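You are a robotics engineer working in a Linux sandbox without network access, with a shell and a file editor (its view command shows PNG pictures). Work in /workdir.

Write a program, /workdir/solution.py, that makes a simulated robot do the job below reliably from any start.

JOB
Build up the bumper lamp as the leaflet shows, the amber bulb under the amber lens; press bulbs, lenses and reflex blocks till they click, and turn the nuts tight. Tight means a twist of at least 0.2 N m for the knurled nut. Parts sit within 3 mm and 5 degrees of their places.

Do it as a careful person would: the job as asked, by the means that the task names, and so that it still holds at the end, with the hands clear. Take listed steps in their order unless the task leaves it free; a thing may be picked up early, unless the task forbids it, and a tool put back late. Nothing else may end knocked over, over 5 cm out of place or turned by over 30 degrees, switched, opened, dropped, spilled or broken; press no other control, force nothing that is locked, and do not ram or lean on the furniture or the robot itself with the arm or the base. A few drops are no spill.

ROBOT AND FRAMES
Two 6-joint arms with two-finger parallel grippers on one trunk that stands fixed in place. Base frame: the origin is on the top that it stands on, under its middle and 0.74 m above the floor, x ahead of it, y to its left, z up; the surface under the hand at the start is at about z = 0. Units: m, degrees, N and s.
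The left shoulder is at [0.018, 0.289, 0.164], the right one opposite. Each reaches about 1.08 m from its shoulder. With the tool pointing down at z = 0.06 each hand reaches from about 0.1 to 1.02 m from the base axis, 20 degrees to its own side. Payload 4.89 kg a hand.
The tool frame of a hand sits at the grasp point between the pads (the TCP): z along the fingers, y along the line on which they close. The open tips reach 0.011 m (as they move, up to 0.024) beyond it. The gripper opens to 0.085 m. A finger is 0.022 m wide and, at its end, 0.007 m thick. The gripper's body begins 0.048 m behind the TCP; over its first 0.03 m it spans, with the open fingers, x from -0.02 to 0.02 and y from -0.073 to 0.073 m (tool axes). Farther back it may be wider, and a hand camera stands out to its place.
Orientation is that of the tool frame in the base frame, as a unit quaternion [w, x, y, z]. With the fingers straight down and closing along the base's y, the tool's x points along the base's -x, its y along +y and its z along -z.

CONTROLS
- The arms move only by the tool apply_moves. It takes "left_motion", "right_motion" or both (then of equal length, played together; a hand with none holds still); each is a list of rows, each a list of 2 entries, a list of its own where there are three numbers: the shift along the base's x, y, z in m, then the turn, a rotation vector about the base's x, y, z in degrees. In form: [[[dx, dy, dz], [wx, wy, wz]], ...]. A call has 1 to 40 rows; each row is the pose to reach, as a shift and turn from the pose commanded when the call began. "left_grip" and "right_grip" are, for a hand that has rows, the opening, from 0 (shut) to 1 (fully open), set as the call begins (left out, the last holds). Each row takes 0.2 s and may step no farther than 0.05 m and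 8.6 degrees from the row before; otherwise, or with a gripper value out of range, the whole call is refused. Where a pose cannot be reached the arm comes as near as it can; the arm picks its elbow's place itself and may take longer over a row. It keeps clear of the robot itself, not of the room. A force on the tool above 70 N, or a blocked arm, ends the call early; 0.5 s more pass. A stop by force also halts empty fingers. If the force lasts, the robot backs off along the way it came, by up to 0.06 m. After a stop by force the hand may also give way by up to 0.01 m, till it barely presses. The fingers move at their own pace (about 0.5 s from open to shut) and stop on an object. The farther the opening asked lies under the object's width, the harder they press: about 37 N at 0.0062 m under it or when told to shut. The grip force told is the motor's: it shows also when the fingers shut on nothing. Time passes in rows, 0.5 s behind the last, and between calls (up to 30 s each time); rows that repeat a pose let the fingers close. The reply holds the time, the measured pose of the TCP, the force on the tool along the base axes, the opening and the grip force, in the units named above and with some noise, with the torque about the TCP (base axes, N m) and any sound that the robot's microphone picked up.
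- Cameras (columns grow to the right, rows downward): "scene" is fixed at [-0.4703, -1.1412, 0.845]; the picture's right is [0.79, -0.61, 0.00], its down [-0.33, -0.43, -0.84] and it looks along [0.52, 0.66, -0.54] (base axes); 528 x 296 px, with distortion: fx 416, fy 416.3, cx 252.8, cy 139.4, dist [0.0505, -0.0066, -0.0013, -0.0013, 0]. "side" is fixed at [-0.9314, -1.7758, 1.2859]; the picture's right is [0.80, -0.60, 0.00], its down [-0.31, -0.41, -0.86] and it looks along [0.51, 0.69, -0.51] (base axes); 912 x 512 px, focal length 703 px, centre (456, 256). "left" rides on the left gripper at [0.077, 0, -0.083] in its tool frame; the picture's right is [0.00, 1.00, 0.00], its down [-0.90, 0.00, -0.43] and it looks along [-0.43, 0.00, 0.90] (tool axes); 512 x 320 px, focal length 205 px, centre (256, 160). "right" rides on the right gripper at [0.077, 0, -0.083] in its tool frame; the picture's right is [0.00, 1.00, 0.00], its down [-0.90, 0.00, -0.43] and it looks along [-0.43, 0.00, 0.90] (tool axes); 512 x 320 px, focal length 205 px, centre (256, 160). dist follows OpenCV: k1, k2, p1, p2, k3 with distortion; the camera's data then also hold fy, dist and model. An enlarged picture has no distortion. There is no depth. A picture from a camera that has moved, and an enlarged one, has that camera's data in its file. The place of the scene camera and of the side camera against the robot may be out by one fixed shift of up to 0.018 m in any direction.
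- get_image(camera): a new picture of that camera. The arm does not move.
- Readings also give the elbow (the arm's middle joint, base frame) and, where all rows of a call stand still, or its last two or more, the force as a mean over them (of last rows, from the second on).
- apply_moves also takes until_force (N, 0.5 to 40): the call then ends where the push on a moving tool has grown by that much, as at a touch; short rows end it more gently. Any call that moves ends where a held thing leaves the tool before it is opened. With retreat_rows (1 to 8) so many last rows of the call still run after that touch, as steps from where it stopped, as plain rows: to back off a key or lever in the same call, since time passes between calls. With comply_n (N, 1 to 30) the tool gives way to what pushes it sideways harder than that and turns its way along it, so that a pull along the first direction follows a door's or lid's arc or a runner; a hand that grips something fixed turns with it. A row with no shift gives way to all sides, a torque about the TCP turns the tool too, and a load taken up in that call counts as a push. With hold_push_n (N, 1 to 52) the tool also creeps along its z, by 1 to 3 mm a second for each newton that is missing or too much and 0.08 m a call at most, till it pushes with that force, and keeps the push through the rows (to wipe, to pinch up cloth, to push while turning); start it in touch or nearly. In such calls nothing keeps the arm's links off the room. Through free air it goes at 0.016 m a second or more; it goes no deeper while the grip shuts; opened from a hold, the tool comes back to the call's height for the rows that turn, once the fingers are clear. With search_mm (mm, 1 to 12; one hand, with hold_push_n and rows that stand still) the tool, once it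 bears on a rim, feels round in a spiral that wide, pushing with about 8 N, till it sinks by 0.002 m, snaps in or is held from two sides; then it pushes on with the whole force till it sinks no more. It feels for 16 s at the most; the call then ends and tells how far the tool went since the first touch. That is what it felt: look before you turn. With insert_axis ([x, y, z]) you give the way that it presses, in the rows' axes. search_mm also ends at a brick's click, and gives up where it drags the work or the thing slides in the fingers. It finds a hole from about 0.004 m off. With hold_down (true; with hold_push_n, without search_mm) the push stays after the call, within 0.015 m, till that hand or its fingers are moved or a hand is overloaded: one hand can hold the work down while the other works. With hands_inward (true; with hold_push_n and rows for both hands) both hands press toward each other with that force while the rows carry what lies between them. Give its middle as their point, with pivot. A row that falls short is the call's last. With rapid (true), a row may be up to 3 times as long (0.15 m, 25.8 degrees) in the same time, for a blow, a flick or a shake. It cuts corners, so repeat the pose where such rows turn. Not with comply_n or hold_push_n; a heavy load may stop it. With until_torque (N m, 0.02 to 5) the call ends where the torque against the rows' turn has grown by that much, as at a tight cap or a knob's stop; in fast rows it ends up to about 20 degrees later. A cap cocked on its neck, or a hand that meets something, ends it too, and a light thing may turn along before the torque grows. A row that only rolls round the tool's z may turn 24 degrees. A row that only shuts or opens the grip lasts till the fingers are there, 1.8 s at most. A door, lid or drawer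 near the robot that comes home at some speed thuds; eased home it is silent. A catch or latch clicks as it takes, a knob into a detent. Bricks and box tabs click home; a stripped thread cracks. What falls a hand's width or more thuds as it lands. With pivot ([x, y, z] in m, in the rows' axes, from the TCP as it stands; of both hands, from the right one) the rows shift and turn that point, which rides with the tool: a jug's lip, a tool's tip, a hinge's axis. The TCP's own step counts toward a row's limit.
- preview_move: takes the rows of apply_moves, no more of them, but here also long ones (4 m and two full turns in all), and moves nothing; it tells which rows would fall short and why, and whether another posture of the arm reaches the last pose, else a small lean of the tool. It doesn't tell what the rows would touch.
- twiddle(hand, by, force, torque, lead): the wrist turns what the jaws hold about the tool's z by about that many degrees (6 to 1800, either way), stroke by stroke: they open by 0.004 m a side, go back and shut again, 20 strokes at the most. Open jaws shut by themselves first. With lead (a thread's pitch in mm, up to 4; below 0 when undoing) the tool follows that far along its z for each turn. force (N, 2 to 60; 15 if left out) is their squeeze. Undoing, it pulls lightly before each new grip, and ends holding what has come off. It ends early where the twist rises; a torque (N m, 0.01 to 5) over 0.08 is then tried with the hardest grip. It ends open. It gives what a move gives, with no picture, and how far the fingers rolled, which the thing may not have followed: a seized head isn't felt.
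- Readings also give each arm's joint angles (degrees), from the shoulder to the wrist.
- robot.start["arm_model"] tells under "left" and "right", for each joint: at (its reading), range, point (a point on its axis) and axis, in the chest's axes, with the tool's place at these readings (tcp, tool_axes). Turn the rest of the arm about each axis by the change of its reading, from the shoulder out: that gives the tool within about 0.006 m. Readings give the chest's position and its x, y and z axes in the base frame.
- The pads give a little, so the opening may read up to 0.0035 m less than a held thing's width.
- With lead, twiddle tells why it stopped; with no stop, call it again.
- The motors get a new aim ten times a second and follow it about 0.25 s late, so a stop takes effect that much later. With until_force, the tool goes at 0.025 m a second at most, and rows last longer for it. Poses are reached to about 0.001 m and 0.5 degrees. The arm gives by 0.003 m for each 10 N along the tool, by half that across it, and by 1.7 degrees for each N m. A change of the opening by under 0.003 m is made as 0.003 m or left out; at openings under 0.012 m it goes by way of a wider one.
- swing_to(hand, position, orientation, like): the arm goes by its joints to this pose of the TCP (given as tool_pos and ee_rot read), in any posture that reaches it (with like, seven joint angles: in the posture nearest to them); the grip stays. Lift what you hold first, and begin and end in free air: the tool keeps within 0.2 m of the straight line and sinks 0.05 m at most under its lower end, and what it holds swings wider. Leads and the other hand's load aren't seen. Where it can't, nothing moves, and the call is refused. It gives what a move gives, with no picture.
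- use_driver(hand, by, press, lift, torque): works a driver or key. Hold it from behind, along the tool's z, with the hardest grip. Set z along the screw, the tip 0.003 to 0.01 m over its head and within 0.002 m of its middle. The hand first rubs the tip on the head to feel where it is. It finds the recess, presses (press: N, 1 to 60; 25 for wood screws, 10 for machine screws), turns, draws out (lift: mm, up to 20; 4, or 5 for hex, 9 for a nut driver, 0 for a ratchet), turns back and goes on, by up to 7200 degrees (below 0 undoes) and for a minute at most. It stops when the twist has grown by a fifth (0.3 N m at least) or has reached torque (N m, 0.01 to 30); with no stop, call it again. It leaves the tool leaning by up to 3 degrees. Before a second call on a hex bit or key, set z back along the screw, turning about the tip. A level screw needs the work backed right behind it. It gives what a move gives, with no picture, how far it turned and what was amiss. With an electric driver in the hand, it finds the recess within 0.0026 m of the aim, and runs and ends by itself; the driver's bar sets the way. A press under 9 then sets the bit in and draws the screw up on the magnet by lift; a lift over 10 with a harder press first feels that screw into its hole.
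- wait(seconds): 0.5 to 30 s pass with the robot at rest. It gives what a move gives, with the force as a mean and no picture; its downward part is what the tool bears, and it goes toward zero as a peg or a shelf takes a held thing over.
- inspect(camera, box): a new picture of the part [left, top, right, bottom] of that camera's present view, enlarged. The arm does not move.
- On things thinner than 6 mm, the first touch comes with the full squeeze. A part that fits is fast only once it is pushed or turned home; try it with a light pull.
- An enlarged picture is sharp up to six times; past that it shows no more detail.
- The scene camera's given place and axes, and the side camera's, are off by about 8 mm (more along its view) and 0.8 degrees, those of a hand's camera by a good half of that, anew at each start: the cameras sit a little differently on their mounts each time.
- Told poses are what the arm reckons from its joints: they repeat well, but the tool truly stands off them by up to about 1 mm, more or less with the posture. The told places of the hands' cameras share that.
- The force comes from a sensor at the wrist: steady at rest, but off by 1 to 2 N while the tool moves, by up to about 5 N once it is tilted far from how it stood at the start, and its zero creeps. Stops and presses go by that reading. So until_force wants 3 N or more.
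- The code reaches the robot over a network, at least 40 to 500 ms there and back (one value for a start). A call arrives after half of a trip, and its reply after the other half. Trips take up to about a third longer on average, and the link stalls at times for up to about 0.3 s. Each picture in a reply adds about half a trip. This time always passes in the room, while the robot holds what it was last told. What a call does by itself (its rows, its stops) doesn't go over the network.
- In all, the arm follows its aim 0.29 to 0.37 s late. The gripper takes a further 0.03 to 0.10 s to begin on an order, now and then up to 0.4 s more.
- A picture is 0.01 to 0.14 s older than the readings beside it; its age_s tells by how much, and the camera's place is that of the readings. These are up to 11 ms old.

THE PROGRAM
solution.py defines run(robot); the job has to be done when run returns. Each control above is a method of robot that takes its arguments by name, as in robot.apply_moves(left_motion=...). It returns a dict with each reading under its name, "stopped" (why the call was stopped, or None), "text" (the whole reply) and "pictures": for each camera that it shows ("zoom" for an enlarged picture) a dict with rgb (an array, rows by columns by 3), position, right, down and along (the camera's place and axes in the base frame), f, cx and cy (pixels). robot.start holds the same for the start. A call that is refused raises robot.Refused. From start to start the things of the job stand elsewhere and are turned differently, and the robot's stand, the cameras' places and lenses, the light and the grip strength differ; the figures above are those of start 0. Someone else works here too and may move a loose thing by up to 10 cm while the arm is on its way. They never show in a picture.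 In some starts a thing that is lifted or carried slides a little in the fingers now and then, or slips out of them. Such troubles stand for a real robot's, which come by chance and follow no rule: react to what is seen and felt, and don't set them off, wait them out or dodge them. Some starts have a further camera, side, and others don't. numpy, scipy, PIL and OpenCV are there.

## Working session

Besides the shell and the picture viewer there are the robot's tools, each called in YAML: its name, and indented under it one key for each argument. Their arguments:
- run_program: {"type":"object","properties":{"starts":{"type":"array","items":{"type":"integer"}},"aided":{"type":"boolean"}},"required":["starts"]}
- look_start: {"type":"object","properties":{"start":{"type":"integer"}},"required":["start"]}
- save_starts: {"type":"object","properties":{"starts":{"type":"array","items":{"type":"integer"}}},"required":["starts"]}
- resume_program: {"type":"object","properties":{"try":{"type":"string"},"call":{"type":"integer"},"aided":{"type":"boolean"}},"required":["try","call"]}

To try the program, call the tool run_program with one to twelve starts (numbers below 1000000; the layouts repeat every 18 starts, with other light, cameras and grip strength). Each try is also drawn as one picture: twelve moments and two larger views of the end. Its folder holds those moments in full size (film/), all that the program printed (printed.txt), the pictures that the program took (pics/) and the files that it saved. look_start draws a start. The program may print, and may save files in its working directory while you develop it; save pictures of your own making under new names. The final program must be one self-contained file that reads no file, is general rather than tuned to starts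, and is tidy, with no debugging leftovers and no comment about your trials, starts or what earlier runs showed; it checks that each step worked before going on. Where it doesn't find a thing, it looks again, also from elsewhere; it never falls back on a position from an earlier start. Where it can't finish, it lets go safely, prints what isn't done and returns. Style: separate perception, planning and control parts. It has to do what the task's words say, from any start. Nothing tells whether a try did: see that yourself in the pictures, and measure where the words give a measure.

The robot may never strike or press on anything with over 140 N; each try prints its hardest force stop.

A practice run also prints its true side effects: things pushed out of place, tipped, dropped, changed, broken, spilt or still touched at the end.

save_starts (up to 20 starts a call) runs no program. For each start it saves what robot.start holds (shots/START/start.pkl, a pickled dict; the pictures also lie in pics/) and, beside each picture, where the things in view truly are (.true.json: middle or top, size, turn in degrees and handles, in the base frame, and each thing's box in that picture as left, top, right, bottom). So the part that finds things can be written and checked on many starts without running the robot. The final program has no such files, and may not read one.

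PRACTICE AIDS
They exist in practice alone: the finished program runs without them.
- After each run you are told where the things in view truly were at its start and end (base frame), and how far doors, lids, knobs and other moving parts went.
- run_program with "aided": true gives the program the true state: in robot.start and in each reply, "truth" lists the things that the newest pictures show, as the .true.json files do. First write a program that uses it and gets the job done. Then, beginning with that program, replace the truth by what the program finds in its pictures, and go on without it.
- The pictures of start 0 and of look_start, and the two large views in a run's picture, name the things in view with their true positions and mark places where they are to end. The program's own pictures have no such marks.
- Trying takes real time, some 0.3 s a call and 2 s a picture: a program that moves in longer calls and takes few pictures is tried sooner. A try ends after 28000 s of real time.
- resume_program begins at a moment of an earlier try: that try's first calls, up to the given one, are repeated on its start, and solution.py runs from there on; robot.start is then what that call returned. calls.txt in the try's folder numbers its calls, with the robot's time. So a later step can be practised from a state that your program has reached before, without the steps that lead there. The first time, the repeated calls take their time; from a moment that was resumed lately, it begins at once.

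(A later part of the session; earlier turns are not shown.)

```bash
cd /workdir && cat src/30_find.py
```

```text
# ======================================================================================
# Perception: finding things
# ======================================================================================

MAP_CELL = 0.004
MAP_POINTS = np.stack(np.meshgrid(np.arange(-0.12, 0.8, MAP_CELL), np.arange(-1.1, 1.1, MAP_CELL), 0.0,
                                  indexing="ij"), axis=-1)[:, :, 0]
ON_BENCH = [0.004, 0.004, 0.001, 0.3, 0.3, 5]
RIM_WIDTH = 0.0014  # a fit may take one edge of a reflector's rim for the other


def best_fit(fits):
    return max(fits, key=lambda fit: fit.merit)


class Survey:
    """Wide pictures of the bench, from which large things are found and small ones are spotted."""

    def __init__(self, pictures, bench):
        self.pictures, self.on_bench = pictures, box_distance(MAP_POINTS, bench) < 0
        self.open = [picture.open_pixels() for picture in pictures]
        self.bench = [picture.open_pixels(bench) for picture in pictures]
        self.colours = [picture.colours(mask) for picture, mask in zip(pictures, self.bench)]

    def share_map(self, marked, usable, points):
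        """For each cell of the map: the share of the pictures that have its point marked."""
        votes, weights = np.zeros((2,) + MAP_POINTS.shape[:2], np.float32)
        for picture, marks, free in zip(self.pictures, marked, usable):
            pixels = picture.project(points)
            weight = (picture.eye[2] / np.linalg.norm(points - picture.eye, axis=-1)) ** 4
            votes += weight * look_up((marks & free).astype(np.float32), pixels)
            weights += weight * look_up(free.astype(np.float32), pixels)
        return votes / (weights + 0.01)

    def colour_map(self, colour, height, masks, known, margin):
        usable = [mask & ~picture.covered(known, margin) for picture, mask in zip(self.pictures, masks)]
        return self.share_map([colours[colour] for colours in self.colours], usable, MAP_POINTS + height * Z)

    def likely_poses(self, kind, known, count=6):
        """Where the kind's footprint best matches its colour on the map."""
        rest = kind.rests[0]
        votes = self.colour_map(kind.colour, (rest[2, 3] + kind.half[2]) / 2, self.open, known, 0.002) * self.on_bench
        reach = int(np.hypot(*kind.half[:2]) / MAP_CELL) + 6
        matches = []
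        for yaw in kind.yaws:
            inside = np.zeros((2 * reach + 1,) * 2, np.uint8)
            for at, half in Thing(kind, turn(Z, yaw)).boxes():
                outline = carry(at, corners(half))[:, 1::-1] / MAP_CELL + reach
                cv2.fillConvexPoly(inside, cv2.convexHull(outline.round().astype(np.int32)), 1)
            around = cv2.dilate(inside, np.ones((9, 9), np.uint8)) - inside
            match = cv2.filter2D(votes, -1, inside / inside.sum() - 0.7 * around / around.sum(),
                                 borderType=cv2.BORDER_CONSTANT)
            cell = np.unravel_index(np.argmax(match), match.shape)
            matches.append((match[cell], shift(MAP_POINTS[cell]) @ turn(Z, yaw) @ rest))
        return [at for match, at in sorted(matches, key=lambda m: -m[0])[:count] if match > 0.15]

    def find(self, kind, known, freedom=ON_BENCH):
        """The best fit of a large thing, or None."""
        masks = [mask & ~picture.covered(known) for picture, mask in zip(self.pictures, self.open)]
        if kind is LEAFLET:
            poses = [shift(0.55, y, 0) @ turn(Z, yaw) for y in (-0.27, 0, 0.27) for yaw in range(-120, -59, 4)]
            starts = self._scan(kind, poses, level_grid(0.19, 0.012), masks, 3)
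        else:
            shifts = level_grid(0.02 + kind.half[2] / 3, 0.004)
            starts = [self._scan(kind, [at @ turn(Z, yaw) for yaw in range(-15, 16, 5)], shifts, masks, 1)[0]
                      for at in self.likely_poses(kind, known)]
        fits = [fit_edges(kind.shape, at, self.showing(at), freedom, 8 * MM, known, looseness=3 * MM) for at in starts]
        return best_fit(fits) if fits else None

    def showing(self, at):
        """The pictures that are nearest to a pose."""
        return sorted(self.pictures, key=lambda p: angle_between(at[:3, 3] - p.eye, p.pose[:3, 2] - Z))[:4]

    def _scan(self, kind, poses, shifts, masks, best):
        chosen = self.showing(poses[len(poses) // 2])
        return scan_edges(kind.shape, poses, shifts, chosen, [masks[self.pictures.index(p)] for p in chosen], best)

    def spots(self, known):
        """Places on the open bench where something small and not yet known lies, the clearest first."""
        return peaks_of(self.colour_map("odd", 0.012, self.bench, known, 0.004), MAP_POINTS + 0.012 * Z)

    def new_spots(self, kind, known, earlier, then):
        """Like spots, but also on and between the known things. It needs earlier pictures from the same
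        places, and the things as they lay then."""
        def moved(things, others):
            return [thing for thing in things if all(np.linalg.norm(thing.at - o.at) > 0.004 for o in others)]

        alike = [thing for thing in known if thing.kind.colour == kind.colour]
        marked, usable = [], []
        for picture, before, colours, mask in zip(self.pictures, earlier, self.colours, self.open):
            unexplained = ~picture.covered(moved(known, then), 0.003)
            unexplained &= colours["odd"] | ~picture.covered(moved(then, known), 0.012)
            coloured = colours[kind.colour] & ~picture.covered(alike, 0.002) & (kind is not REFLECTOR)
            marked.append(picture.changes(before) & (unexplained | coloured))
            usable.append(mask & before.open_pixels())
        points = on_top(MAP_POINTS, known) + 0.012 * Z
        return peaks_of(self.share_map(marked, usable, points) * self.on_bench, points)


def peaks_of(votes, points):
    votes = cv2.GaussianBlur(ndimage.grey_opening(votes, 3), (0, 0), 2)
    peaks = (votes == ndimage.maximum_filter(votes, 9)) & (votes > 0.12)
    return list(points[peaks][np.argsort(-votes[peaks])])


def on_top(points, things):
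    """The points let down on to the bench, or on to the low things that lie there."""
    heights = np.zeros(points.shape[:-1])
    for box in (box for thing in things if thing.kind is not LEAFLET for box in thing.boxes()):
        over = box_distance(points * [1, 1, 0] + box[0][2, 3] * Z, box) < 0
        heights = np.maximum(heights, over * (box[0][2, 3] + np.abs(box[0][2, :3]) @ box[1]))
    return points * [1, 1, 0] + heights[..., None] * Z


def camera_fix(pictures, housing):
    """How a camera truly sits on its mount, and the housing's pose, from pictures of the housing."""
    def expected(picture, guess):
        return picture.pose @ inverse(picture.told @ from_step(guess[:6])) @ nudge(housing, guess[6:])

    def misses(guess):
        seen = [np.linalg.solve(np.linalg.cholesky(fit.spread + posture), step_between(expected(p, guess), fit.pose))
                for p, fit in zip(pictures, fits) if fit.score > 0.35]
        return np.concatenate(seen + [guess / prior])

    posture = np.diag(np.square([0.25 * MM] * 3 + [0.06] * 3))
    prior = np.array([0.006] * 3 + [1] * 3 + [0.02, 0.02, 0.002, 0.2, 0.2, 3])
    poses = [housing @ turn(Z, yaw) for yaw in (-1.5, 0, 1.5)]
    starts = [scan_edges(HOUSING.shape, poses, level_grid(0.02, 0.0015), [p], [p.open_pixels()], count=200)[0]
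              for p in pictures]
    guess = np.zeros(12)
    for reach in (3 * MM, 1 * MM):
        fits = [fit_edges(HOUSING.shape, at, [p], [0.005] * 3 + [1] * 3, reach) for at, p in zip(starts, pictures)]
        guess = least_squares(misses, guess, x_scale=prior, loss="soft_l1").x
        starts = [expected(picture, guess) for picture in pictures]
    agreeing = [fit.score > 0.35 and gap_between(fit.pose, at)[0] < 1.5 * MM for fit, at in zip(fits, starts)]
    return from_step(guess[:6]), nudge(housing, guess[6:]), sum(agreeing)


def strip_colours(pictures, housing):
    """The colours of the three strips that mark the bays, in the bays' order."""
    shades = []
    for x in BAYS:
        points = carry(housing, (rectangle(15, 2, STRIP_PLACE[1], (x, STRIP_PLACE[0]))) * MM)
        seen = [look_up(p.smooth, p.project(points))[p.shows(points, [Thing(HOUSING, shift(-MM * Z) @ housing)])]
                for p in pictures]
        shades.append(np.median(np.concatenate(seen), axis=0))
    red, green, blue = np.transpose(shades)
    white = np.argmax(blue / red)
    amber = np.argmax(np.where(np.arange(3) == white, 0, green / red))
    return ["white" if k == white else "amber" if k == amber else "red" for k in range(3)]


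def colour_share(thing, picture, mask, others=()):
    """How much of the thing's inner part the picture shows in a mask's colour."""
    points = carry(thing.pose, np.random.default_rng(0).uniform(-0.65, 0.65, (150, 3)) * thing.kind.half)
    points = points[picture.shows(points, others)]
    return float(np.mean(look_up(mask.astype(np.float32), picture.project(points)))) if len(points) else 0.0


def upper_side(at):
    """Which way is up across a round part's axis, in the part's frame."""
    across = at[2, :3] * [1, 1, 0]
    return unit(across) if np.linalg.norm(across) > 0.2 else X


def laid_flat(kind, at):
    """A pose with its lean taken out, as if the part lay alone on the bench at the origin."""
    up = at[2, :3]
    if kind in BULBS or (kind is NUT and abs(up[2]) < 0.7):
        side, height = upper_side(at), kind.half[0]
    else:
        side = np.eye(3)[np.argmax(np.abs(up))] * np.sign(up)
        height = np.abs(side) @ kind.half
    level = Rotation.align_vectors([Z], [at[:3, :3] @ side])[0].as_matrix()
    return pose(level @ at[:3, :3], height * Z)


def lies_flat(thing):
    rest = laid_flat(thing.kind, thing.pose)
    lean = gap_between(thing.pose, rest)[1]
    return lean < (8 if thing.kind in BULBS else 5) and abs(thing.at[2] - rest[2, 3]) < 0.003


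def clearances(thing, others):
    """How far a thing is above the bench, and how far from the nearest other thing."""
    skin = thing.skin()
    return skin[:, 2].min(), min([box_distance(skin, box).min() for o in others for box in o.boxes()], default=1)


def rolled_right(at, pictures, others):
    """A bulb's pose, rolled about its axis till its wedge base fits best."""
    freedom = [0.0003, 0.0003, 0.0003, 0.5, 0.5, 8]
    return best_fit([fit_edges(WEDGE, at @ turn(Z, roll), pictures, freedom, 1.5 * MM, others, at[:3, :3])
                     for roll in range(0, 180, 15)]).pose


def flat_fit(kind, start, pictures, others):
    """Fits a part that lies flat on the bench. A bulb may have tipped a little, which takes two pictures to tell."""
    def fitted(at, reach=3 * MM):
        rest = laid_flat(kind, at)
        place = pictures[-1].on_level(pictures[-1].project(at[:3, 3]), rest[2, 3]) * [1, 1, 0]
        frame = np.c_[unit(np.cross(rest[:3, 2], Z)), rest[:3, 2], Z] if kind in BULBS else np.eye(3)
        turns = [5 if len(pictures) > 1 else 0.3, 8, 8] if kind in BULBS else [0.3, 0.3, 8]
        freedom = [0.004, 0.004, 0.0005] + turns
        return fit_edges(kind.shape, shift(place) @ rest, pictures, freedom, reach, others, frame)

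    fit = fitted(start)
    if kind is REFLECTOR and abs(fit.pose[2, 2]) > 0.7:
        down, up = sorted([fit, fitted(fit.pose @ turn(X, 180))], key=lambda fit: fit.pose[2, 2])
        up = best_fit([up] + [fitted(up.pose @ shift(step), 0.8 * MM) for step in ring(RIM_WIDTH, 0, 4)])
        return down if down.score > up.score + 0.12 else up  # the few edges of its back also fit its front
    return fitted(rolled_right(fit.pose, pictures, others)) if kind in BULBS else fit


def settled_fit(kind, start, pictures, others):
    """Fits a part at rest. It is taken to lie flat, unless it has something to lean on and clearly does so."""
    def free_fit(at):
        return fit_edges(kind.shape, at, pictures, [0.0015, 0.0015, 0.0015, 8, 8, 5], 3 * MM, others)

    if kind is BEZEL:
        freedom = [0.002, 0.002, 0.001, 0.5, 1, 3]
        return best_fit([fit_edges(shape, start, pictures, freedom, 3 * MM, others, start[:3, :3])
                         for shape in (kind.shape, MIRRORING_BEZEL)])
    flat = flat_fit(kind, start, pictures, others)
    was_flat = lies_flat(Thing(kind, start))
    if was_flat and (flat.merit > 0.9 or clearances(Thing(kind, flat.pose), others)[1] > 0.003):
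        return flat
    free = free_fit(flat.pose if was_flat else start)
    if kind in BULBS:
        free = free_fit(rolled_right(free.pose, pictures, others))
    if clearances(Thing(kind, free.pose), others)[0] < -0.002 or lies_flat(Thing(kind, free.pose)):
        return best_fit([flat, flat_fit(kind, free.pose, pictures, others)])
    return free if free.merit > flat.merit + (0.08 if was_flat else -0.03) else flat


@dataclass
class Find:
    """A part that was seen, and how much of its outline was in view."""
    thing: Thing
    seen: float

    @property
    def likeness(self):
        return self.thing.likeness


def judged(kind, fit, pictures, masks, known):
    thing = Thing(kind, fit.pose)
    share = np.mean([colour_share(thing, picture, mask, known) for picture, mask in zip(pictures, masks)])
    thing.likeness = fit.merit * min(1, share / 0.4)
    return Find(thing, fit.seen)


def likeliest(finds):
    return max(filter(None, finds), key=lambda find: find.likeness, default=None)


def recognise(picture, spot, kinds, known, bench):
    """The part that an enlarged picture most likely shows on the bench near a spot, or None."""
    free = picture.open_pixels() & ~picture.covered(known)
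    colours = picture.colours(free & picture.open_pixels(bench))
    scale, finds = picture.scale(spot), []
    near = np.linalg.norm(picture.pixels() - picture.project(spot), axis=-1) < 0.045 * scale
    for kind in kinds:
        mask = colours[kind.colour] & free
        least = np.prod(np.sort(kind.half)[:2]) * scale ** 2
        if np.sum(mask & near) < least:
            continue
        dense = cv2.GaussianBlur(cv2.resize(mask.astype(np.float32), None, fx=0.25, fy=0.25), (0, 0),
                                 0.25 * np.mean(kind.half) * scale) * near[::4, ::4]
        pixel = 4 * np.array(np.unravel_index(np.argmax(dense), dense.shape)[::-1]) + 1.5
        poses = [shift(picture.on_level(pixel, rest[2, 3]) * [1, 1, 0]) @ turn(Z, yaw) @ rest
                 for rest in kind.rests for yaw in kind.yaws]
        best = 2 if kind in BULBS else 4
        starts = scan_edges(kind.shape, poses, level_grid(0.014, 0.002), [picture], [free], best, 70)
        fit = best_fit([settled_fit(kind, at, [picture], known) for at in starts])
        finds.append(judged(kind, fit, [picture], [mask], known))
    return likeliest(finds)


def cross_checked(guesses, pictures, known, bench):
    """Of the finds from single pictures, the one that holds best in all the pictures together."""
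    colours = [picture.colours(picture.open_pixels(bench) & ~picture.covered(known)) for picture in pictures]
    return likeliest(judged(thing.kind, settled_fit(thing.kind, thing.pose, pictures, known), pictures,
                            [masks[thing.kind.colour] for masks in colours], known)
                     for thing in (guess.thing for guess in guesses))


def attitudes(kind, step=15):
    """Rotations that cover the ways in which a part can be turned, but for those that look alike."""
    rolls = [0] if kind is NUT else range(0, 180, 45 if kind in BULBS else step)
    for tilt in range(0, 181 if kind in BULBS or kind is REFLECTOR else 91, step):
        for heading in np.linspace(0, 360, max(1, round(360 / step * np.sin(np.radians(tilt)))), endpoint=False):
            yield from (turn(Z, heading) @ turn(Y, tilt) @ turn(Z, roll) for roll in rolls)


def recognise_fallen(pictures, spot, kind, known, bench):
    """Finds a part that may lie in any way near a spot, in pictures from several sides. None if none fits."""
    masks = [picture.open_pixels() for picture in pictures]
    shape, alike = kind.shape, [thing for thing in known if thing.kind is kind]
    poses = [shift(spot) @ attitude for attitude in attitudes(kind)]
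    starts = scan_edges(shape, poses, ball_grid(0.024, 0.004), pictures, masks, 40, 40)
    fits = [fit_edges(shape, at, pictures, [0.005] * 3 + [12] * 3, 5 * MM, known) for at in starts]
    fits = sorted(fits, key=lambda fit: -fit.merit)[:6]
    flips = [np.eye(4)] if kind is NUT else [np.eye(4), turn(Y, 180)]
    if kind in BULBS:
        flips = [shift(0.007 * Z) @ flip @ shift(-0.007 * Z) @ turn(Z, roll) for flip in flips for roll in (0, 60, 120)]
    fits = [fit_edges(shape, fit.pose @ flip, pictures, [0.003] * 3 + [10] * 3, 2.5 * MM, known)
            for fit in fits for flip in flips]
    colour = "pale" if kind.colour == "white" else kind.colour
    shades = [picture.colours(picture.open_pixels(bench) & ~picture.covered(known))[colour] | (kind is REFLECTOR)
              for picture in pictures]
    finds = []
    for fit in fits:
        thing = Thing(kind, fit.pose)
        above, beside = clearances(thing, known)
        if above > -0.002 and min(above, beside) < 0.003 and all(np.linalg.norm(thing.at - o.at) > 0.01 for o in alike):
            fit = flat_fit(kind, fit.pose, pictures, known) if lies_flat(thing) or beside > 0.012 else fit
            finds.append(judged(kind, fit, pictures, shades, known))
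    return likeliest(finds)


def fallen_bezel(pictures, last, known):
    """Fits the bezel round the pose in which it was last had. It may lie askew on the things there."""
    heights = on_top(MAP_POINTS, known)[..., 2].astype(np.float32)
    frame = rectangle(0.166, 0.026, -BEZEL.half[2])
    underside = np.linspace(frame, np.roll(frame, 1, axis=0), 16, endpoint=False).reshape(-1, 3)
    heading, grid = np.degrees(np.arctan2(last[1, 0], last[0, 0])), level_grid(0.11, 0.007)
    poses = [shift(*last[:2, 3], 0) @ turn(Z, heading + yaw) @ turn(Y, pitch) @ turn(X, roll)
             for yaw in range(-42, 43, 3) for pitch in range(-24, 25, 3) for roll in (0, -20, 20, -45, 45)]
    shifts = []
    for at in poses:
        points = carry(at, underside)[:, None] + grid
        below = look_up(heights, (points - MAP_POINTS[0, 0])[..., 1::-1] / MAP_CELL)
        shifts.append(grid + (below - points[..., 2]).max(axis=0)[:, None] * Z)
    masks = [picture.open_pixels() for picture in pictures]
    starts = scan_edges(BEZEL.shape, poses, np.array(shifts), pictures, masks, 30, 50)
    fits = [fit_edges(BEZEL.shape, at, pictures, [0.006] * 3 + [12, 3, 3], 8 * MM, known, at[:3, :3], MM)
            for at in starts]
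    return best_fit([Fit(last)] + [fit for fit in fits if min(clearances(Thing(BEZEL, fit.pose), known)) > -0.004])


def held_fit(kind, expected, picture):
    """Fits a part between the pads. It may have slid or turned there, but the farther, the clearer the proof asked."""
    shape, axes, mask, roll = kind.shape.in_any_light(), picture.tool[:3, :3], picture.open_pixels(level=None), 0.0
    if kind in BULBS and abs(axes[:, 1] @ expected[:3, 2]) < 0.5:
        across = unit(np.cross(axes[:, 1], expected[:3, 2]))
        axes, roll = np.c_[across, axes[:, 1], np.cross(across, axes[:, 1])], 4.0
    level = kind is BEZEL  # it is always carried level, and so slides only downwards

    def rated_fits(reach, angles, give, turning, doubt):
        grid = level_grid(reach, 0.0015)[:, [0, 2, 1]]
        shifts = (grid[grid[:, 0] == 0] if level else grid) @ axes.T
        poses = [nudge(expected, np.r_[0, 0, 0, angle * axes[:, 1]]) for angle in angles]
        starts = scan_edges(shape, poses, shifts[shifts @ picture.tool[:3, 2] > -0.006], [picture], [mask], best=2)
        freedom = [0.0007 if level else 0.003, 0.0007, 0.003, give, turning, give + roll]
        fits = [fit_edges(shape, at, [picture], freedom, 2 * MM, frame=axes) for at in [expected] + starts]
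        return [(fit.score - np.dot(gap_between(expected, fit.pose), [10, 0.004]) - doubt, fit) for fit in fits]

    rated = (rated_fits(0.009, [0], 0.3, 0.1, 0) + rated_fits(0.027, [0], 0.3, 0.1, 0)
             + rated_fits(0.018, range(-28, 29, 4), 1, 5, 0.1))
    return max(rated, key=lambda pair: pair[0])[1]


def face_points(thing, end, stride=0.0002):
    """A grid on the middle of a part's top (end 1) or bottom (end -1); its rows run the longer way."""
    half = thing.kind.half
    x, y = np.meshgrid(*(np.arange(-0.65 * h, 0.65 * h, stride) for h in half[:2]))
    grid = np.stack([x, y, np.full_like(x, end * half[2])], axis=-1)
    return carry(thing.pose, grid if half[0] > half[1] else grid.transpose(1, 0, 2))


def ripple(picture, thing, end):
    """How strongly a face shows the ribs of a lens's top or the prisms of a reflex block's top."""
    stride = 0.0002
    shade = np.log(look_up(picture.smooth, picture.project(face_points(thing, end, stride))).mean(axis=2) + 5)
    profile = shade.mean(axis=0)
    profile = (profile - ndimage.gaussian_filter1d(profile, 12)) * np.hanning(len(profile))

    def strengths(*rates):
        turns = np.outer(rates, np.arange(len(profile))) * stride / thing.kind.pattern
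        return np.abs(np.exp(2j * np.pi * turns) @ profile) * 4 / len(profile)

    return float(strengths(0.97, 1, 1.03).max() - 1.3 * strengths(0.7, 1.3, 1.5).mean())
```

```bash
cd /workdir && cat src/55_grasp.py src/60_control.py
```

```text
# ======================================================================================
# Planning: grasps, and setting a part down on the way to take it anew
# ======================================================================================

FINGER_PLAY, TIGHT_PLAY, HOVER, SAG = 0.006, 0.003, 0.05, 0.012
SLANTS = [quarter + slant for quarter in (0, 90, 180, 270) for slant in (0, 20, 35, 40, 45, 50, 55, 70)]


@dataclass(eq=False)
class Grasp:
    """The tool's pose in the part's frame, the width between the pads, and how poor the hold is."""
    tool: np.ndarray
    width: float
    cost: float = 0.0
    play: float = FINGER_PLAY

    @property
    def opening(self):
        return min(FULL_OPENING, self.width + 2 * self.play)

    @property
    def from_top(self):
        return self.tool[2, 2] < -0.96


@dataclass(eq=False)
class Seat:
    """A place in the housing, x along it in millimetres, and the kind of part that goes there."""
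    kind: Kind
    x: float

    def poses(self, housing):
        """The part's poses when it is home; they differ by the part's symmetry."""
        home = housing @ shift(self.x * MM, 0, FITTINGS[self.kind].height * MM)
        return [home @ turn(Z, yaw) for yaw in range(0, 360, 30 if self.kind is NUT else 180)]

    def goals(self, housing):
        """Where the hand may let go of the part, each pose with its cost."""
        return [(raised(home, short * MM), 0.3 * k) for home in self.poses(housing)
                for k, short in enumerate(FITTINGS[self.kind].let_go)]


@dataclass
class Leg:
    """One carry: an arm takes the part by a grasp to a place, which is its seat or a spot on the bench."""
    arm: "Arm"
    grasp: Grasp
    place: np.ndarray
    final: bool
    cost: float


def withdrawn(tools, distance):
    """Tool poses moved off a part: as nearly upwards as the pads' faces allow."""
    closing, out = tools[..., :3, 1], np.array(tools)
    out[..., :3, 3] += distance * unit(Z - closing * closing[..., 2:])
    return out


def both_ways(tips, approach, closing, width, cost=0.0):
    """The two grasps that bring the fingertips' middle to a point."""
    return [Grasp(pose(np.c_[np.cross(y, approach), y, approach], tips - fingertip(width) * approach), width, cost)
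            for y in (closing, -closing)]


def bulb_grasps(thing):
    """By the glass, with the pads upright as the bulb lies and the fingers leaning towards its dome."""
    up, grasps = upper_side(thing.pose), []
    for slant in (-55, -45, -35, -20, 0, 20, 35, 40, 45, 50, 55, 60, 70, 90):
        sin, cos = np.sin(np.radians(slant)), np.cos(np.radians(slant))
        tips = np.clip(PAD_HALF_WIDTH * abs(sin) - 0.0082, -0.006, 0.001) * up
        grasps += both_ways(tips + (0.0075 - 0.003 * sin) * Z, -sin * Z - cos * up, np.cross(Z, up), 0.02)
        grasps += both_ways(tips, sin * np.cross(Z, up) - cos * up, Z, 0.042, 5)
    return grasps


def nut_grasps(thing):
    grasps = []
    for across in ring(1, 0, 12) if abs(thing.pose[2, 2]) > 0.96 else [upper_side(thing.pose)]:
        for slant in (0, 20, 40, 45, 50, 90):
            sin, cos = np.sin(np.radians(slant)), np.cos(np.radians(slant))
            tips = (PAD_HALF_WIDTH * sin - 0.004) * cos * Z
            grasps += both_ways(tips, sin * -across - cos * Z, np.cross(Z, across), 0.0255, slant / 40)
    return grasps


def bezel_grasps():
    """Across the frame or else by one rail; so far from the middle that the camera sees the window's end."""
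    across = [both_ways(np.array([x, 0, -0.003]), -Z, Y, 0.058, (x / 0.04) ** 2) for x in (0.035, 0.06, 0.09)]
    rails = [both_ways(np.array([0.035, y, -0.003]), -Z, Y, 0.0065, 3) for y in (-0.0257, 0.0257)]
    outward = [grasp for pair in across + rails for grasp in pair if grasp.tool[0, 0] > 0]
    return outward + [Grasp(turn(Z, 180) @ grasp.tool, grasp.width, grasp.cost) for grasp in outward]


def grasps_for(thing):
    kind = thing.kind
    if kind in BULBS:
        return bulb_grasps(thing)
    if kind is NUT:
        return nut_grasps(thing)
    if kind is BEZEL:
        return bezel_grasps()
    grasps = []
    for closing, width in zip(np.eye(3), 2 * kind.half):
        for slant in SLANTS:
            approach = turn(closing, slant)[:3, :3] @ np.roll(closing, 1)
            grasps += both_ways(np.zeros(3), approach, closing, width, 0.3 * bool(slant % 90))
    if kind is REFLECTOR:
        grasps += both_ways(-0.0015 * Z, -Z, Y, 0.035, -0.3)
    if kind is BLOCK:
        grasps += [grasp for x in (-0.005, 0.005) for grasp in both_ways(x * X + 0.001 * Z, -Z, Y, 0.0432)]
    return grasps


def tight_grasps(thing):
    """Shallower and off-centre grasps with little play, for a part that lies close to other things."""
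    size = np.median(thing.kind.half)
    offsets = [(0, 0), (0, 0.35)] + [(side, back) for side in (-0.45, 0.45) for back in (0, 0.35)]
    return [Grasp(grasp.tool @ shift(side * size, 0, -back * size), grasp.width, grasp.cost + 3 + abs(side) + 2 * back,
                  TIGHT_PLAY)
            for grasp in grasps_for(thing) if (thing.pose @ grasp.tool)[2, 2] < -0.45 for side, back in offsets]


def load_balls(kind, grasp):
    """Balls in the tool frame that make up a held part, also for when it slides down between the pads."""
    radius, points = 0.003, []
    for at, half in kind.boxes:
        ticks = [np.linspace(radius - h, h - radius, int(2 * h / 0.02) + 2) for h in half]
        points.append(carry(inverse(grasp.tool) @ at, list(itertools.product(*ticks))))
    points = np.concatenate(points)
    return np.pad(np.r_[points, points + SAG * Z], ((0, 0), (0, 1)), constant_values=radius)


def as_set_down(thing, grasp):
    """The thing, turned so as to tell which side will be up on the bench: of an upright bulb, that of the hand."""
    upright_bulb = thing.kind in BULBS and thing.pose[2, 2] > 0.9
    return Thing(thing.kind, DOWN @ inverse(grasp.tool)) if upright_bulb else thing


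def low_camera(tools):
    """The cost of taking a part with the camera on the hand's low side, from where it judges poorly."""
    return 3 * np.clip(-tools[..., 2, 0], 0, 1)


class Planner:
    """Finds the cheapest chains of carries that bring a part to its seat."""

    EXTRA_CARRY, DEAR_CARRY = 8.0, 14.0

    def __init__(self, rig):
        self.rig, self.world = rig, rig.world

    def costs(self, thing, places, grasps, least=0.004, brush=0.0):
        """How awkward each (arm, place, grasp) is; infinite where it cannot be done.

        The arm keeps the least room to the robot. At a high cost, the hand may brush things by that much.
        """
        tools = np.array(places)[:, None] @ [grasp.tool for grasp in grasps]
        openings = np.array([grasp.opening for grasp in grasps])
        lean, tip = np.degrees(np.arccos(np.clip(-tools[..., 2, 2], -1, 1))), np.abs(tools[..., 2, 1])
        own = (lean / 45) ** 2 + 10 * tip ** 2 + [grasp.cost for grasp in grasps]
        costs = np.tile(np.where((lean < 62) & (tip < 0.75), own, np.inf), (2, 1, 1))
        for arm, table in zip(self.rig.arms, costs):
            space = self.rig.space(arm, [thing])
            for opening, height in itertools.product(np.unique(openings), (0.003, HOVER)):
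                balls = hand_balls(opening)
                balls[balls[:, 3] > 0.005, 3] += 0.003
                chosen = np.isfinite(table) & (openings == opening)
                things, robot = space.room(withdrawn(tools[chosen], height), balls)
                cramp = 20 * np.exp(-things / 0.002) + 30 * (things < 0) + 4 * np.exp(-robot / 0.005)
                table[chosen] += np.where((things > -brush * (height < HOVER)) & (robot > least), cramp, np.inf)
            table += 1.5 * np.linalg.norm(tools[..., :2, 3] - arm.chain.base[:2], axis=-1) ** 2
        return costs

    def blindness(self):
        """For each arm, the cost of working at the housing, which cannot be done without a camera."""
        return np.array([[0.0 if arm.sees else np.inf] for arm in self.rig.arms])

    def spots(self, thing, count):
        """Roomy places on the bench: towards the housing, between the arms, and beside the part."""
        grid = MAP_POINTS[::5, ::5].reshape(-1, 3) + 0.005 * Z
        grid = grid[box_distance(grid, self.world.bench()) < -0.06]
        boxes = self.world.boxes([thing]) + [(shift(spot), np.full(3, 0.035)) for spot in self.world.unclear]
        room = np.min([box_distance(grid, box) for box in boxes], axis=0)
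        room -= np.hypot(*thing.kind.half[:2])
        feet = np.min([np.linalg.norm(grid[:, :2] - arm.chain.base[:2], axis=1) for arm in self.rig.arms], axis=0)
        feet = np.minimum(feet, np.linalg.norm(grid[:, :2], axis=1) + 0.1)
        merit = np.where(room > 0.015, 8 * np.minimum(room, 0.07) + 3 * np.minimum(feet, 0.3), -np.inf)
        housing, between = self.world.housing.at, np.array([0.3, 0, 0])
        spots = []
        for anchor in ((thing.at + housing) / 2, between, thing.at, between, housing)[:count]:
            if np.isfinite(merit.max()):
                spots.append(grid[np.argmax(merit - 1.5 * np.linalg.norm(grid - anchor, axis=1))] * [1, 1, 0])
                merit[np.linalg.norm(grid - spots[-1], axis=1) < 0.1] = -np.inf
        return spots

    def stops(self, thing, grasp, count):
        """Poses in which the part can be left on the bench."""
        kind, rests = thing.kind, [laid_flat(thing.kind, as_set_down(thing, grasp).pose)]
        if kind not in BULBS and rests[0][2, 2] < 0.9:
            rests.append(shift(kind.half[2] * Z))
        if kind not in BULBS and (thing.pose[2, 2] < -0.5 or np.abs(thing.pose[2, :3]).max() < 0.9):
            rests += [rest @ turn(Z, flip) for rest in kind.rests[1:3] for flip in (0, 180)]
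        return [shift(spot) @ turn(Z, yaw) @ rest
                for spot in self.spots(thing, count) for rest in rests for yaw in range(0, 360, 30)]

    def leg_to_bench(self, arm, thing, grasp):
        """The easiest carry that gets a held part out of the hand."""
        stops = self.stops(thing, grasp, 5)
        costs = self.costs(thing, stops, [grasp])[self.rig.arms.index(arm), :, 0] if stops else [np.inf]
        if np.isinf(min(costs)):
            raise NoWay(f"there is no room for the {thing.kind.name}")
        return Leg(arm, grasp, stops[np.argmin(costs)], False, min(costs))

    def fits_there(self, arm, thing, place, grasp):
        return np.isfinite(self.costs(thing, [place], [grasp])[self.rig.arms.index(arm)]).all()

    def top_touches(self, thing):
        """(arm, tool pose) for the ways to put shut fingertips on a part in its seat, the best first."""
        top = thing.kind.half[2] * Z
        grasps = [grasp for closing in ring(1, 0, 8)[:4] for grasp in both_ways(top, -Z, closing, 0.0)]
        costs = self.costs(thing, [thing.pose], grasps)[:, 0]
        costs += self.blindness() + [[2.0 * (arm is not self.rig.working)] for arm in self.rig.arms]
        return [(self.rig.arms[a], thing.pose @ grasps[g].tool)
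                for a, g in sorted(zip(*np.nonzero(np.isfinite(costs))), key=lambda index: costs[index])]

    def best_leg(self, thing, seat, held=None, by_bench=False):
        """The first carry of the best way to the seat, or None. held is the arm and the grasp that hold the part."""
        if held:
            first = np.array([[0.0 if arm is held[0] else np.inf] for arm in self.rig.arms])
            return self._best_leg(thing, seat, [held[1]], first, by_bench)
        legs = []
        for grasps, brush in ((grasps_for(thing), 0.0), (tight_grasps(thing), 0.003)):
            if grasps and all(leg.cost > 3 * self.EXTRA_CARRY for leg in legs):
                first = self.costs(thing, [thing.pose], grasps, -0.025, brush)[:, 0]
                first += low_camera(thing.pose @ [grasp.tool for grasp in grasps])
                chosen = np.argsort(first.min(axis=0))[:min(200, np.isfinite(first).any(axis=0).sum())]
                starts = [grasps[g] for g in chosen]
                if starts and (leg := self._best_leg(thing, seat, starts, first[:, chosen], by_bench)):
                    legs.append(leg)
        return min(legs, key=lambda leg: leg.cost, default=None)

    def _best_leg(self, thing, seat, starts, first, by_bench):
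        """first holds the cost for each arm of having the part in each of the starting grasps."""
        places, extra = map(list, zip(*seat.goals(self.world.housing.pose)))
        seat_count = len(places)

        def seating(grasps):
            costs = self.costs(thing, places[:seat_count], grasps) + (self.blindness() + extra)[..., None]
            return costs + [0 if grasp.from_top or thing.kind in BULBS else np.inf for grasp in grasps]

        totals = direct = first[:, None] + seating(starts) + (np.inf if by_bench else 0)
        for count, enough in ((2, self.DEAR_CARRY), (5, np.inf)):
            if totals.min() < enough or not (stops := self.stops(thing, starts[0], count)):
                break
            grasps = grasps_for(as_set_down(thing, starts[0]))
            there, final = self.costs(thing, stops, grasps), seating(grasps).min(axis=1, keepdims=True)
            taking = there + low_camera(np.array(stops)[:, None] @ [grasp.tool for grasp in grasps])
            detour = np.linalg.norm(np.array(stops)[:, :3, 3] - thing.at, axis=1) + self.EXTRA_CARRY
            onward = final
            for _ in range(3):
                rest = (taking + onward).min(axis=(0, 2)) + detour
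                onward = np.minimum(final, (there + rest[:, None]).min(axis=1, keepdims=True))
            places = places[:seat_count] + stops
            totals = np.concatenate([direct, first[:, None] + self.costs(thing, stops, starts) + rest[:, None]], axis=1)
        if np.isinf(totals.min()):
            return None
        a, p, g = np.unravel_index(np.argmin(totals), totals.shape)
        return Leg(self.rig.arms[a], starts[g], places[p], p < seat_count, totals.min())


# ======================================================================================
# Control: moving the arms
# ======================================================================================

ROW_STRIDE, ROW_SWING, ROWS_PER_CALL = 0.045, 8.0, 40
WAITING_JOINTS = np.array([-150.0, -10, 108, 98, 90, 0])


class Arm:
    """One arm with its gripper and camera."""

    def __init__(self, robot, hand, readings):
        self.robot, self.hand, self.readings = robot, hand, readings
        self.chain = Chain(robot.start["arm_model"][hand], robot.start["chest position"])
        self.aim = self.tool
        self.housing = None  # the housing's pose as this arm's camera sees it
        self.trail, self.barred = [], []  # the postures that it came by, and those to which no way was found
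        self.bumps = []  # where the tool stood when the arm met something unforeseen
        self.camera_fix, self.focal = np.eye(4), robot.start["pictures"][hand]["f"]
        self.sees = not is_blank(robot.start["pictures"][hand]["rgb"])  # a blind arm only fetches for the other
        self.side = self.chain.mirror[1]
        self.waiting_pose = self.chain.tool(WAITING_JOINTS)[0]

    def mirrored(self, x, y, z, yaw, lean):
        """A pose given for the left arm, as this arm takes it."""
        return tool_at([x, self.side * y, z], self.side * yaw, lean)

    @property
    def tool(self):
        w, x, y, z = self.readings[self.hand + "_ee_rot"]
        return pose(Rotation.from_quat([x, y, z, w]).as_matrix(), self.readings[self.hand + "_tool_pos"])

    @property
    def joints(self):
        return np.delete(np.array(self.readings[self.hand + "_joint angles"], float), 2)

    @property
    def opening(self):
        return self.readings[self.hand + "_opening"]

    def bar(self, tool):
        """Keeps plans away from a tool pose."""
        self.barred.append(self.chain.joints(tool)[0])

    def grips(self, width):
        return -0.004 < self.opening - width < 0.003 and self.readings[self.hand + "_finger_force"] > 5

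    def read(self, reply):
        self.readings.update(reply)
        self.readings["sounds"] += str(reply.get("heard", "")) + " "
        return reply

    def rows(self, poses):
        steps = np.array([step_between(self.aim, p) for p in poses])
        for k in range(1, len(steps)):
            angle = np.linalg.norm(steps[k, 3:])
            if angle > 90 and steps[k, 3:] @ steps[k - 1, 3:] < 0:
                steps[k, 3:] *= 1 - 360 / angle
        return [[step[:3].tolist(), step[3:].tolist()] for step in steps]

    def play(self, poses, grip=None, **options):
        """Runs one call through the poses. The aim is what the next call's rows start from."""
        if grip is not None:
            options[self.hand + "_grip"] = float(np.clip(grip / FULL_OPENING, 0, 1))
        try:
            reply = self.read(self.robot.apply_moves(**{self.hand + "_motion": self.rows(poses)}, **options))
        except self.robot.Refused as refusal:
            self.aim = self.tool
            raise Trouble(f"a move of the {self.hand} arm was refused: {refusal}") from None
        if "hold_push_n" in options or "the measured one" in str(reply["stopped"]):
            self.aim = self.tool
        elif reply["stopped"]:
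            way = [p for a, b in zip([self.aim] + poses, poses) for p in line_of_poses(a, b, 0.0002, 0.5)]
            self.aim = min(way, key=lambda p: np.dot(gap_between(p, self.tool), [1, 0.0005]))
        else:
            self.aim = poses[-1]
        return reply

    def follow(self, poses, grip=None):
        """Moves through free air. If it meets something there, it goes a little way back."""
        while poses:
            count = 1
            while count < min(len(poses), ROWS_PER_CALL) and gap_between(self.aim, poses[count])[1] < 160:
                count += 1
            way = [self.aim] + poses[:count]
            stopped = self.play(way[1:], grip)["stopped"]
            poses, grip = poses[count:], None
            if stopped and "held thing" in stopped:
                raise Trouble(f"the {self.hand} hand lost what it held")
            if stopped:
                self.bumps.append(self.tool[:3, 3])
                self.retrace(way)
                raise Trouble(f"the {self.hand} arm was {stopped}")
            lag = step_between(self.aim, self.tool)
            if np.linalg.norm(lag[:3]) > 0.006 or np.linalg.norm(lag[3:]) > 3:
                self.aim = self.tool
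                raise Trouble(f"the {self.hand} arm fell short by {np.linalg.norm(lag[:3]):.3f} m")
            self.aim = nudge(self.aim, 0.3 * lag)

    def retrace(self, way):
        """Goes back by a few of the poses along which the tool has come."""
        here = np.argmin([np.dot(gap_between(p, self.tool), [1, 0.005]) for p in way])
        back = [self.aim] + way[max(0, here - 4):max(1, here)][::-1]
        self.play([p for a, b in zip(back, back[1:]) for p in line_of_poses(a, b, ROW_STRIDE, ROW_SWING)])

    def go(self, target, grip=None, stride=ROW_STRIDE):
        self.follow(line_of_poses(self.aim, target, stride, ROW_SWING), grip)

    def aim_for(self, target):
        """The aim that takes the tool to the target, allowing for how it stands off its aim now."""
        return nudge(self.aim, step_between(self.tool, target))

    def feel(self, target, force, stride):
        """Moves straight to the target, but stops where the push has grown by force. Tells whether it touched."""
        poses = line_of_poses(self.aim, self.aim_for(target), stride, 2)
        return any(self.play(poses[k:k + ROWS_PER_CALL], until_force=force)["stopped"]
                   for k in range(0, len(poses), ROWS_PER_CALL))

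        self.play([self.aim], opening)

    def rise(self, height, grip=None):
        self.go(raised(self.aim, height), grip)

    def back_off(self, height):
        """Rises as well as it can, such as out of a push, under which the tool stood off its aim."""
        self.play(line_of_poses(self.aim, raised(self.aim, height), ROW_STRIDE, ROW_SWING))
        self.aim = self.tool

    def twiddle(self, **options):
        reply = self.read(self.robot.twiddle(hand=self.hand, **options))
        self.aim = self.tool
        return reply

    def along(self, way):
        """Tool poses, one a row, that take the arm through the listed joint angles."""
        fine = np.concatenate([np.linspace(a, b, int(np.max(np.abs(b - a)) / 0.5) + 2)[1:]
                               for a, b in zip(way, way[1:])])
        tools, ends = self.chain.tool(fine), {tuple(joints) for joints in way}
        poses, last, last_joints = [], self.aim, way[0]
        for k, tool in enumerate(tools[:-1]):
            far, angle = gap_between(last, tools[k + 1])
            if (far > ROW_STRIDE or angle > ROW_SWING or tuple(fine[k]) in ends
                    or np.max(np.abs(fine[k + 1] - last_joints)) > 10):
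                poses.append(tool)
                last, last_joints = tool, fine[k]
        return poses + [tools[-1]]

    def in_reach(self, poses):
        picked = np.unique(np.linspace(0, len(poses) - 1, ROWS_PER_CALL).round().astype(int))
        rows = self.rows(poses)
        reply = self.robot.preview_move(**{self.hand + "_motion": [rows[k] for k in picked]})
        return "fall short" not in reply["text"]
```

```bash
cd /workdir && cat tmp/dev.py tmp/st.py tmp/mont.py exp/common.py exp/drop2.py; ls runs/038_start607 | head -20; grep -n "TROUBLE\|DROP" runs/038_start607/log.txt | tail -30
```

```text
import sys,pickle,glob,time; sys.path[:0]=['/workdir','/workdir/tmp']
from lib import *
import lib
from mont import mont
np.set_printoptions(precision=2,suppress=True,linewidth=200)
def to_step(p): return np.r_[p[:3, 3], rotvec(p[:3, :3])]
lib.to_step=to_step; Arm.force=0
U=np.array([1e3,1e3,1e3,1,1,1])
def pic(d,fix=None):
    t=d['told']
    p=Picture(dict(rgb=d['rgb'],right=t[:3,0],down=t[:3,1],along=t[:3,2],position=t[:3,3],f=d['f'],cx=d['centre'][0]+.5,cy=d['centre'][1]+.5),np.eye(4),d['hand'],d['tool'],d['opening'],d['rods'])
    p.pose=d['pose'] if fix is None else p.told@fix
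    p.name=d.get('name'); p.extra=d
    return p
def load(f,fix=None): return [pic(d,None if fix is None else fix[d['hand']]) for d in pickle.load(open(f,'rb'))]
def draw(p,items,scale=1,gain=1,count=200,text=None,others=()):
    im=np.clip(p.rgb[:,:,::-1]*float(gain),0,255).astype(np.uint8)
    if scale!=1: im=cv2.resize(im,None,fx=scale,fy=scale,interpolation=cv2.INTER_CUBIC)
    im=np.ascontiguousarray(im)
    for sh,at in items:
        pts,n,t=edge_points(sh,at,p,count); pts=pts[p.shows(pts,others)]
        for u in p.project(pts): cv2.circle(im,tuple((((u+.5)*scale-.5)*16).round().astype(int).tolist()),12,(0,255,0),-1,cv2.LINE_AA,4)
    if text: cv2.putText(im,text,(3,14),0,0.5,(0,255,255),1)
    return im
from dev import *
import os
os.chdir('/workdir/tmp')
src=open('/workdir/exp/common.py').read()
exec(src,lib.__dict__)
from lib import *
class R:
    Refused=Exception
    start={}
def state(run,call=None):
    d=glob.glob('/workdir/runs/%s*'%run)[0]
    fs=sorted(glob.glob(d+'/state_*.pkl'),key=lambda f:int(f.split('_')[-1][:-4]))
    f=fs[-1] if call is None else d+'/state_%d.pkl'%call
    return lib.load_state(R(),f)
import sys,cv2,numpy as np,os
def mont(files,cols=3,out='/workdir/tmp/a.png',scale=1.0,label=True):
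    ims=[]
    for f in files:
        im=cv2.imread(f) if isinstance(f,str) else f
        if scale!=1: im=cv2.resize(im,None,fx=scale,fy=scale,interpolation=cv2.INTER_CUBIC if scale>1 else cv2.INTER_AREA)
        if label and isinstance(f,str): cv2.putText(im,os.path.basename(f)[:-4],(3,14),0,0.5,(0,255,255),1)
        ims.append(im)
    H=max(i.shape[0] for i in ims);W=max(i.shape[1] for i in ims)
    rows=(len(ims)+cols-1)//cols
    o=np.zeros((rows*H,cols*W,3),np.uint8)
    for k,i in enumerate(ims): o[k//cols*H:k//cols*H+i.shape[0],k%cols*W:k%cols*W+i.shape[1]]=i
    cv2.imwrite(out,o)
if __name__=='__main__':
    mont(sys.argv[4:],int(sys.argv[2]),sys.argv[1],float(sys.argv[3]))
import pickle, time, os
KEPT=[]
def to_step(p): return np.r_[p[:3, 3], rotvec(p[:3, :3])]
Arm.force=property(lambda self: np.array(self.readings[self.hand + "_force"]))
T0=time.time()
def dump(obj,name):
    pickle.dump(obj,open(name,'wb'))
def pd(p):
    d=dict(p.__dict__)
    return {k:d[k] for k in('rgb','told','pose','f','centre','hand','tool','opening','rods','size')}
def keep(name,pictures,**extra):
    for p in pictures: KEPT.append(dict(pd(p),name=name,call=CALLS[0],truth=TRUTH[0],**extra))
LOG=open('log.txt','w'); REPLIES=open('replies.txt','w')
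CALLS=[0]; TRUTH=[None]
def _fmt(x):
    if isinstance(x,np.ndarray):
        if x.shape==(4,4): x=to_step(x)
        if x.shape==(6,): return '['+' '.join('%.1f'%v for v in x*[1e3,1e3,1e3,1,1,1])+']'
        return '['+' '.join('%.4g'%v for v in x.ravel())+']'
    if isinstance(x,(tuple,list)): return '('+' '.join(_fmt(v) for v in x)+')'
    if isinstance(x,(float,np.floating)): return '%.4g'%x
    return str(x)
def note(*a):
    LOG.write('%4.0f #%d '%(time.time()-T0,CALLS[0])+' '.join(_fmt(x) for x in a)+'\n'); LOG.flush()
class Spy:
    def __init__(self,robot,start=None):
        self._r=robot; self.start=start or robot.start; self.Refused=robot.Refused; self.last=None
    def __getattr__(self,name):
        f=getattr(self._r,name)
        def g(**k):
            CALLS[0]+=1
            REPLIES.write('#%d %s %s\n'%(CALLS[0],name,{a:(len(b) if a.endswith('motion') else b) for a,b in k.items()}))
            r=f(**k)
            if r.get('truth'): TRUTH[0]=r['truth']
            if name not in('inspect','get_image'): REPLIES.write('   '+r['text'].replace('\n',' | ')+'\n')
            REPLIES.flush(); return r
        return g
KINDS={k.name:k for k in list(KIT)+[BEZEL,HOUSING,LEAFLET]+list(PROPS)}
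def save_state(rig,tag=None):
    st=rig.robot.start
    dump(dict(call=CALLS[0],things=[dict(t.__dict__,kind=t.kind.name) for t in rig.world.things],
      arms=[{k:getattr(a,k) for k in('camera_fix','housing','aim')} for a in rig.arms],
      colours=rig.world.bay_colours,readings={k:v for k,v in rig.readings.items() if k not in('pictures','truth')},
      start={'arm_model':st['arm_model'],'chest position':st['chest position'],'pictures':{h:{'f':st['pictures'][h]['f'],'rgb':st['pictures'][h]['rgb'][::16,::16]} for h in HANDS}}),'state_%d.pkl'%CALLS[0])
    note('STATE',tag)
def load_state(robot,path):
    s=pickle.load(open(path,'rb')); CALLS[0]=s['call']
    start={**s['readings'],**{k:v for k,v in robot.start.items() if k!='pictures'},**s['start']}
    for h in HANDS: start['pictures'][h].setdefault('rgb',np.full((4,4,3),100))
    world=World(); world.unexplored=[]; world.bay_colours=s.get('colours',['white','red','amber'])
    world.things=[Thing(**dict(t,kind=KINDS[t['kind']])) for t in s['things']]; world.housing=world.things[0]
    rig=Rig(Spy(robot,start),world)
    for a,d in zip(rig.arms,s['arms']): a.__dict__.update(d)
    return rig
_run,_fill,_begin=run,Job.fill,Job.begin
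def _fill2(self,seat):
    note('=====',seat.kind.name,seat.x); _fill(self,seat); save_state(self.rig)
def _begin2(self):
    _begin(self); save_state(self.rig)
Job.fill,Job.begin=_fill2,_begin2
def carry_on(rig):
    job=Job(rig); w=rig.world
    for seat in seats_in_order(w.bay_colours)[sum(t.fitted for t in w.things):]: job.fill(seat)
    job.finish()
def run(robot):
    try: _run(Spy(robot)); note('END')
    finally: dump(KEPT,'kept.pkl')
def true_near(at):
    tr=TRUTH[0]
    if not tr: return None
    ts=tr['things'] if isinstance(tr,dict) else tr
    t=min(ts,key=lambda t:np.linalg.norm(np.array(t['centre'])-at))
    return t['name'],(at-t['centre'])*1000,t.get('yaw'),t.get('tilt')
_add=World.add
def _add2(self,thing):
    note('ADD',thing.kind.name,thing.pose,thing.pose[2,:3],true_near(thing.at)); _add(self,thing)
World.add=_add2
import random
RNG=random.Random(); DROPS={}
P_DROP,MAX_DROPS=0.6,1
_deliver=Worker.deliver
def _deliver2(self,leg,seat):
    arm,thing,grasp=self.held
    key=seat and (seat.kind.name,seat.x)
    if not(seat and DROPS.get(key,0)<MAX_DROPS and (RNG.random()<P_DROP or thing.kind is BEZEL)): return _deliver(self,leg,seat)
    DROPS[key]=DROPS.get(key,0)+1
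    def follow(poses,grip=None):
        del arm.follow
        k=RNG.choice([RNG.randint(0,len(poses)),max(0,len(poses)-RNG.randint(0,3))])
        if k: arm.follow(poses[:k],grip)
        note('DROP',thing.kind.name,k,len(poses),arm.tool@inverse(grasp.tool))
        arm.play(poses[k:k+1] or [arm.aim],min(0.085,grasp.width+0.008))
        raise Trouble('let go on purpose')
    arm.follow=follow
    try: return _deliver(self,leg,seat)
    finally: arm.__dict__.pop('follow',None)
Worker.deliver=_deliver2

_print=print
def print(text):
    if 'on purpose' not in text and 'slipped out' not in text: _print(text)
calls.txt
film
film.png
kept.pkl
log.txt
pics
printed.txt
replies.txt
solution.py
state_116.pkl
state_147.pkl
state_229.pkl
state_269.pkl
state_292.pkl
state_367.pkl
state_421.pkl
state_504.pkl
state_581.pkl
state_81.pkl
state_98.pkl
105: 478 #158 TROUBLE let go on purpose
106: 479 #160 TROUBLE the clear bulb slipped out of the fingers
150: 799 #237 DROP clear bulb 12 33 [147.1 84.6 53.8 -24.3 -122.0 -16.4]
151: 800 #238 TROUBLE let go on purpose
152: 802 #240 TROUBLE the clear bulb slipped out of the fingers
196: 997 #318 DROP white lens 16 22 [420.1 -359.1 75.2 45.3 0.7 140.3]
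197: 998 #319 TROUBLE let go on purpose
198:1000 #321 TROUBLE the white lens slipped out of the fingers
240:1135 #391 DROP red lens 21 24 [419.9 -360.7 75.7 19.9 -0.0 163.7]
241:1136 #392 TROUBLE let go on purpose
242:1137 #394 TROUBLE the red lens slipped out of the fingers
275:1219 #445 DROP amber lens 16 18 [268.9 -53.8 162.5 0.3 -0.3 94.9]
276:1220 #446 TROUBLE let go on purpose
277:1221 #448 TROUBLE the amber lens slipped out of the fingers
316:1389 #516 DROP reflex block 6 7 [249.9 -209.3 152.6 0.3 0.1 89.9]
317:1390 #517 TROUBLE let go on purpose
318:1392 #519 TROUBLE the reflex block slipped out of the fingers
366:1779 #591 DROP reflex block 22 35 [282.8 166.0 71.2 -9.1 48.2 -92.0]
367:1780 #592 TROUBLE let go on purpose
368:1782 #594 TROUBLE the reflex block slipped out of the fingers
378:1830 #606 TROUBLE the reflex block was not gripped as planned
388:1880 #618 TROUBLE the reflex block was not gripped as planned
398:1936 #630 TROUBLE the reflex block was not gripped as planned
408:1975 #642 TROUBLE the reflex block was not gripped as planned
418:2019 #654 TROUBLE the reflex block was not gripped as planned
428:2069 #666 TROUBLE the reflex block was not gripped as planned
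438:2115 #678 TROUBLE the reflex block was not gripped as planned
448:2162 #690 TROUBLE the reflex block was not gripped as planned
458:2205 #702 TROUBLE the reflex block was not gripped as planned
468:2234 #714 TROUBLE the reflex block was not gripped as planned
```

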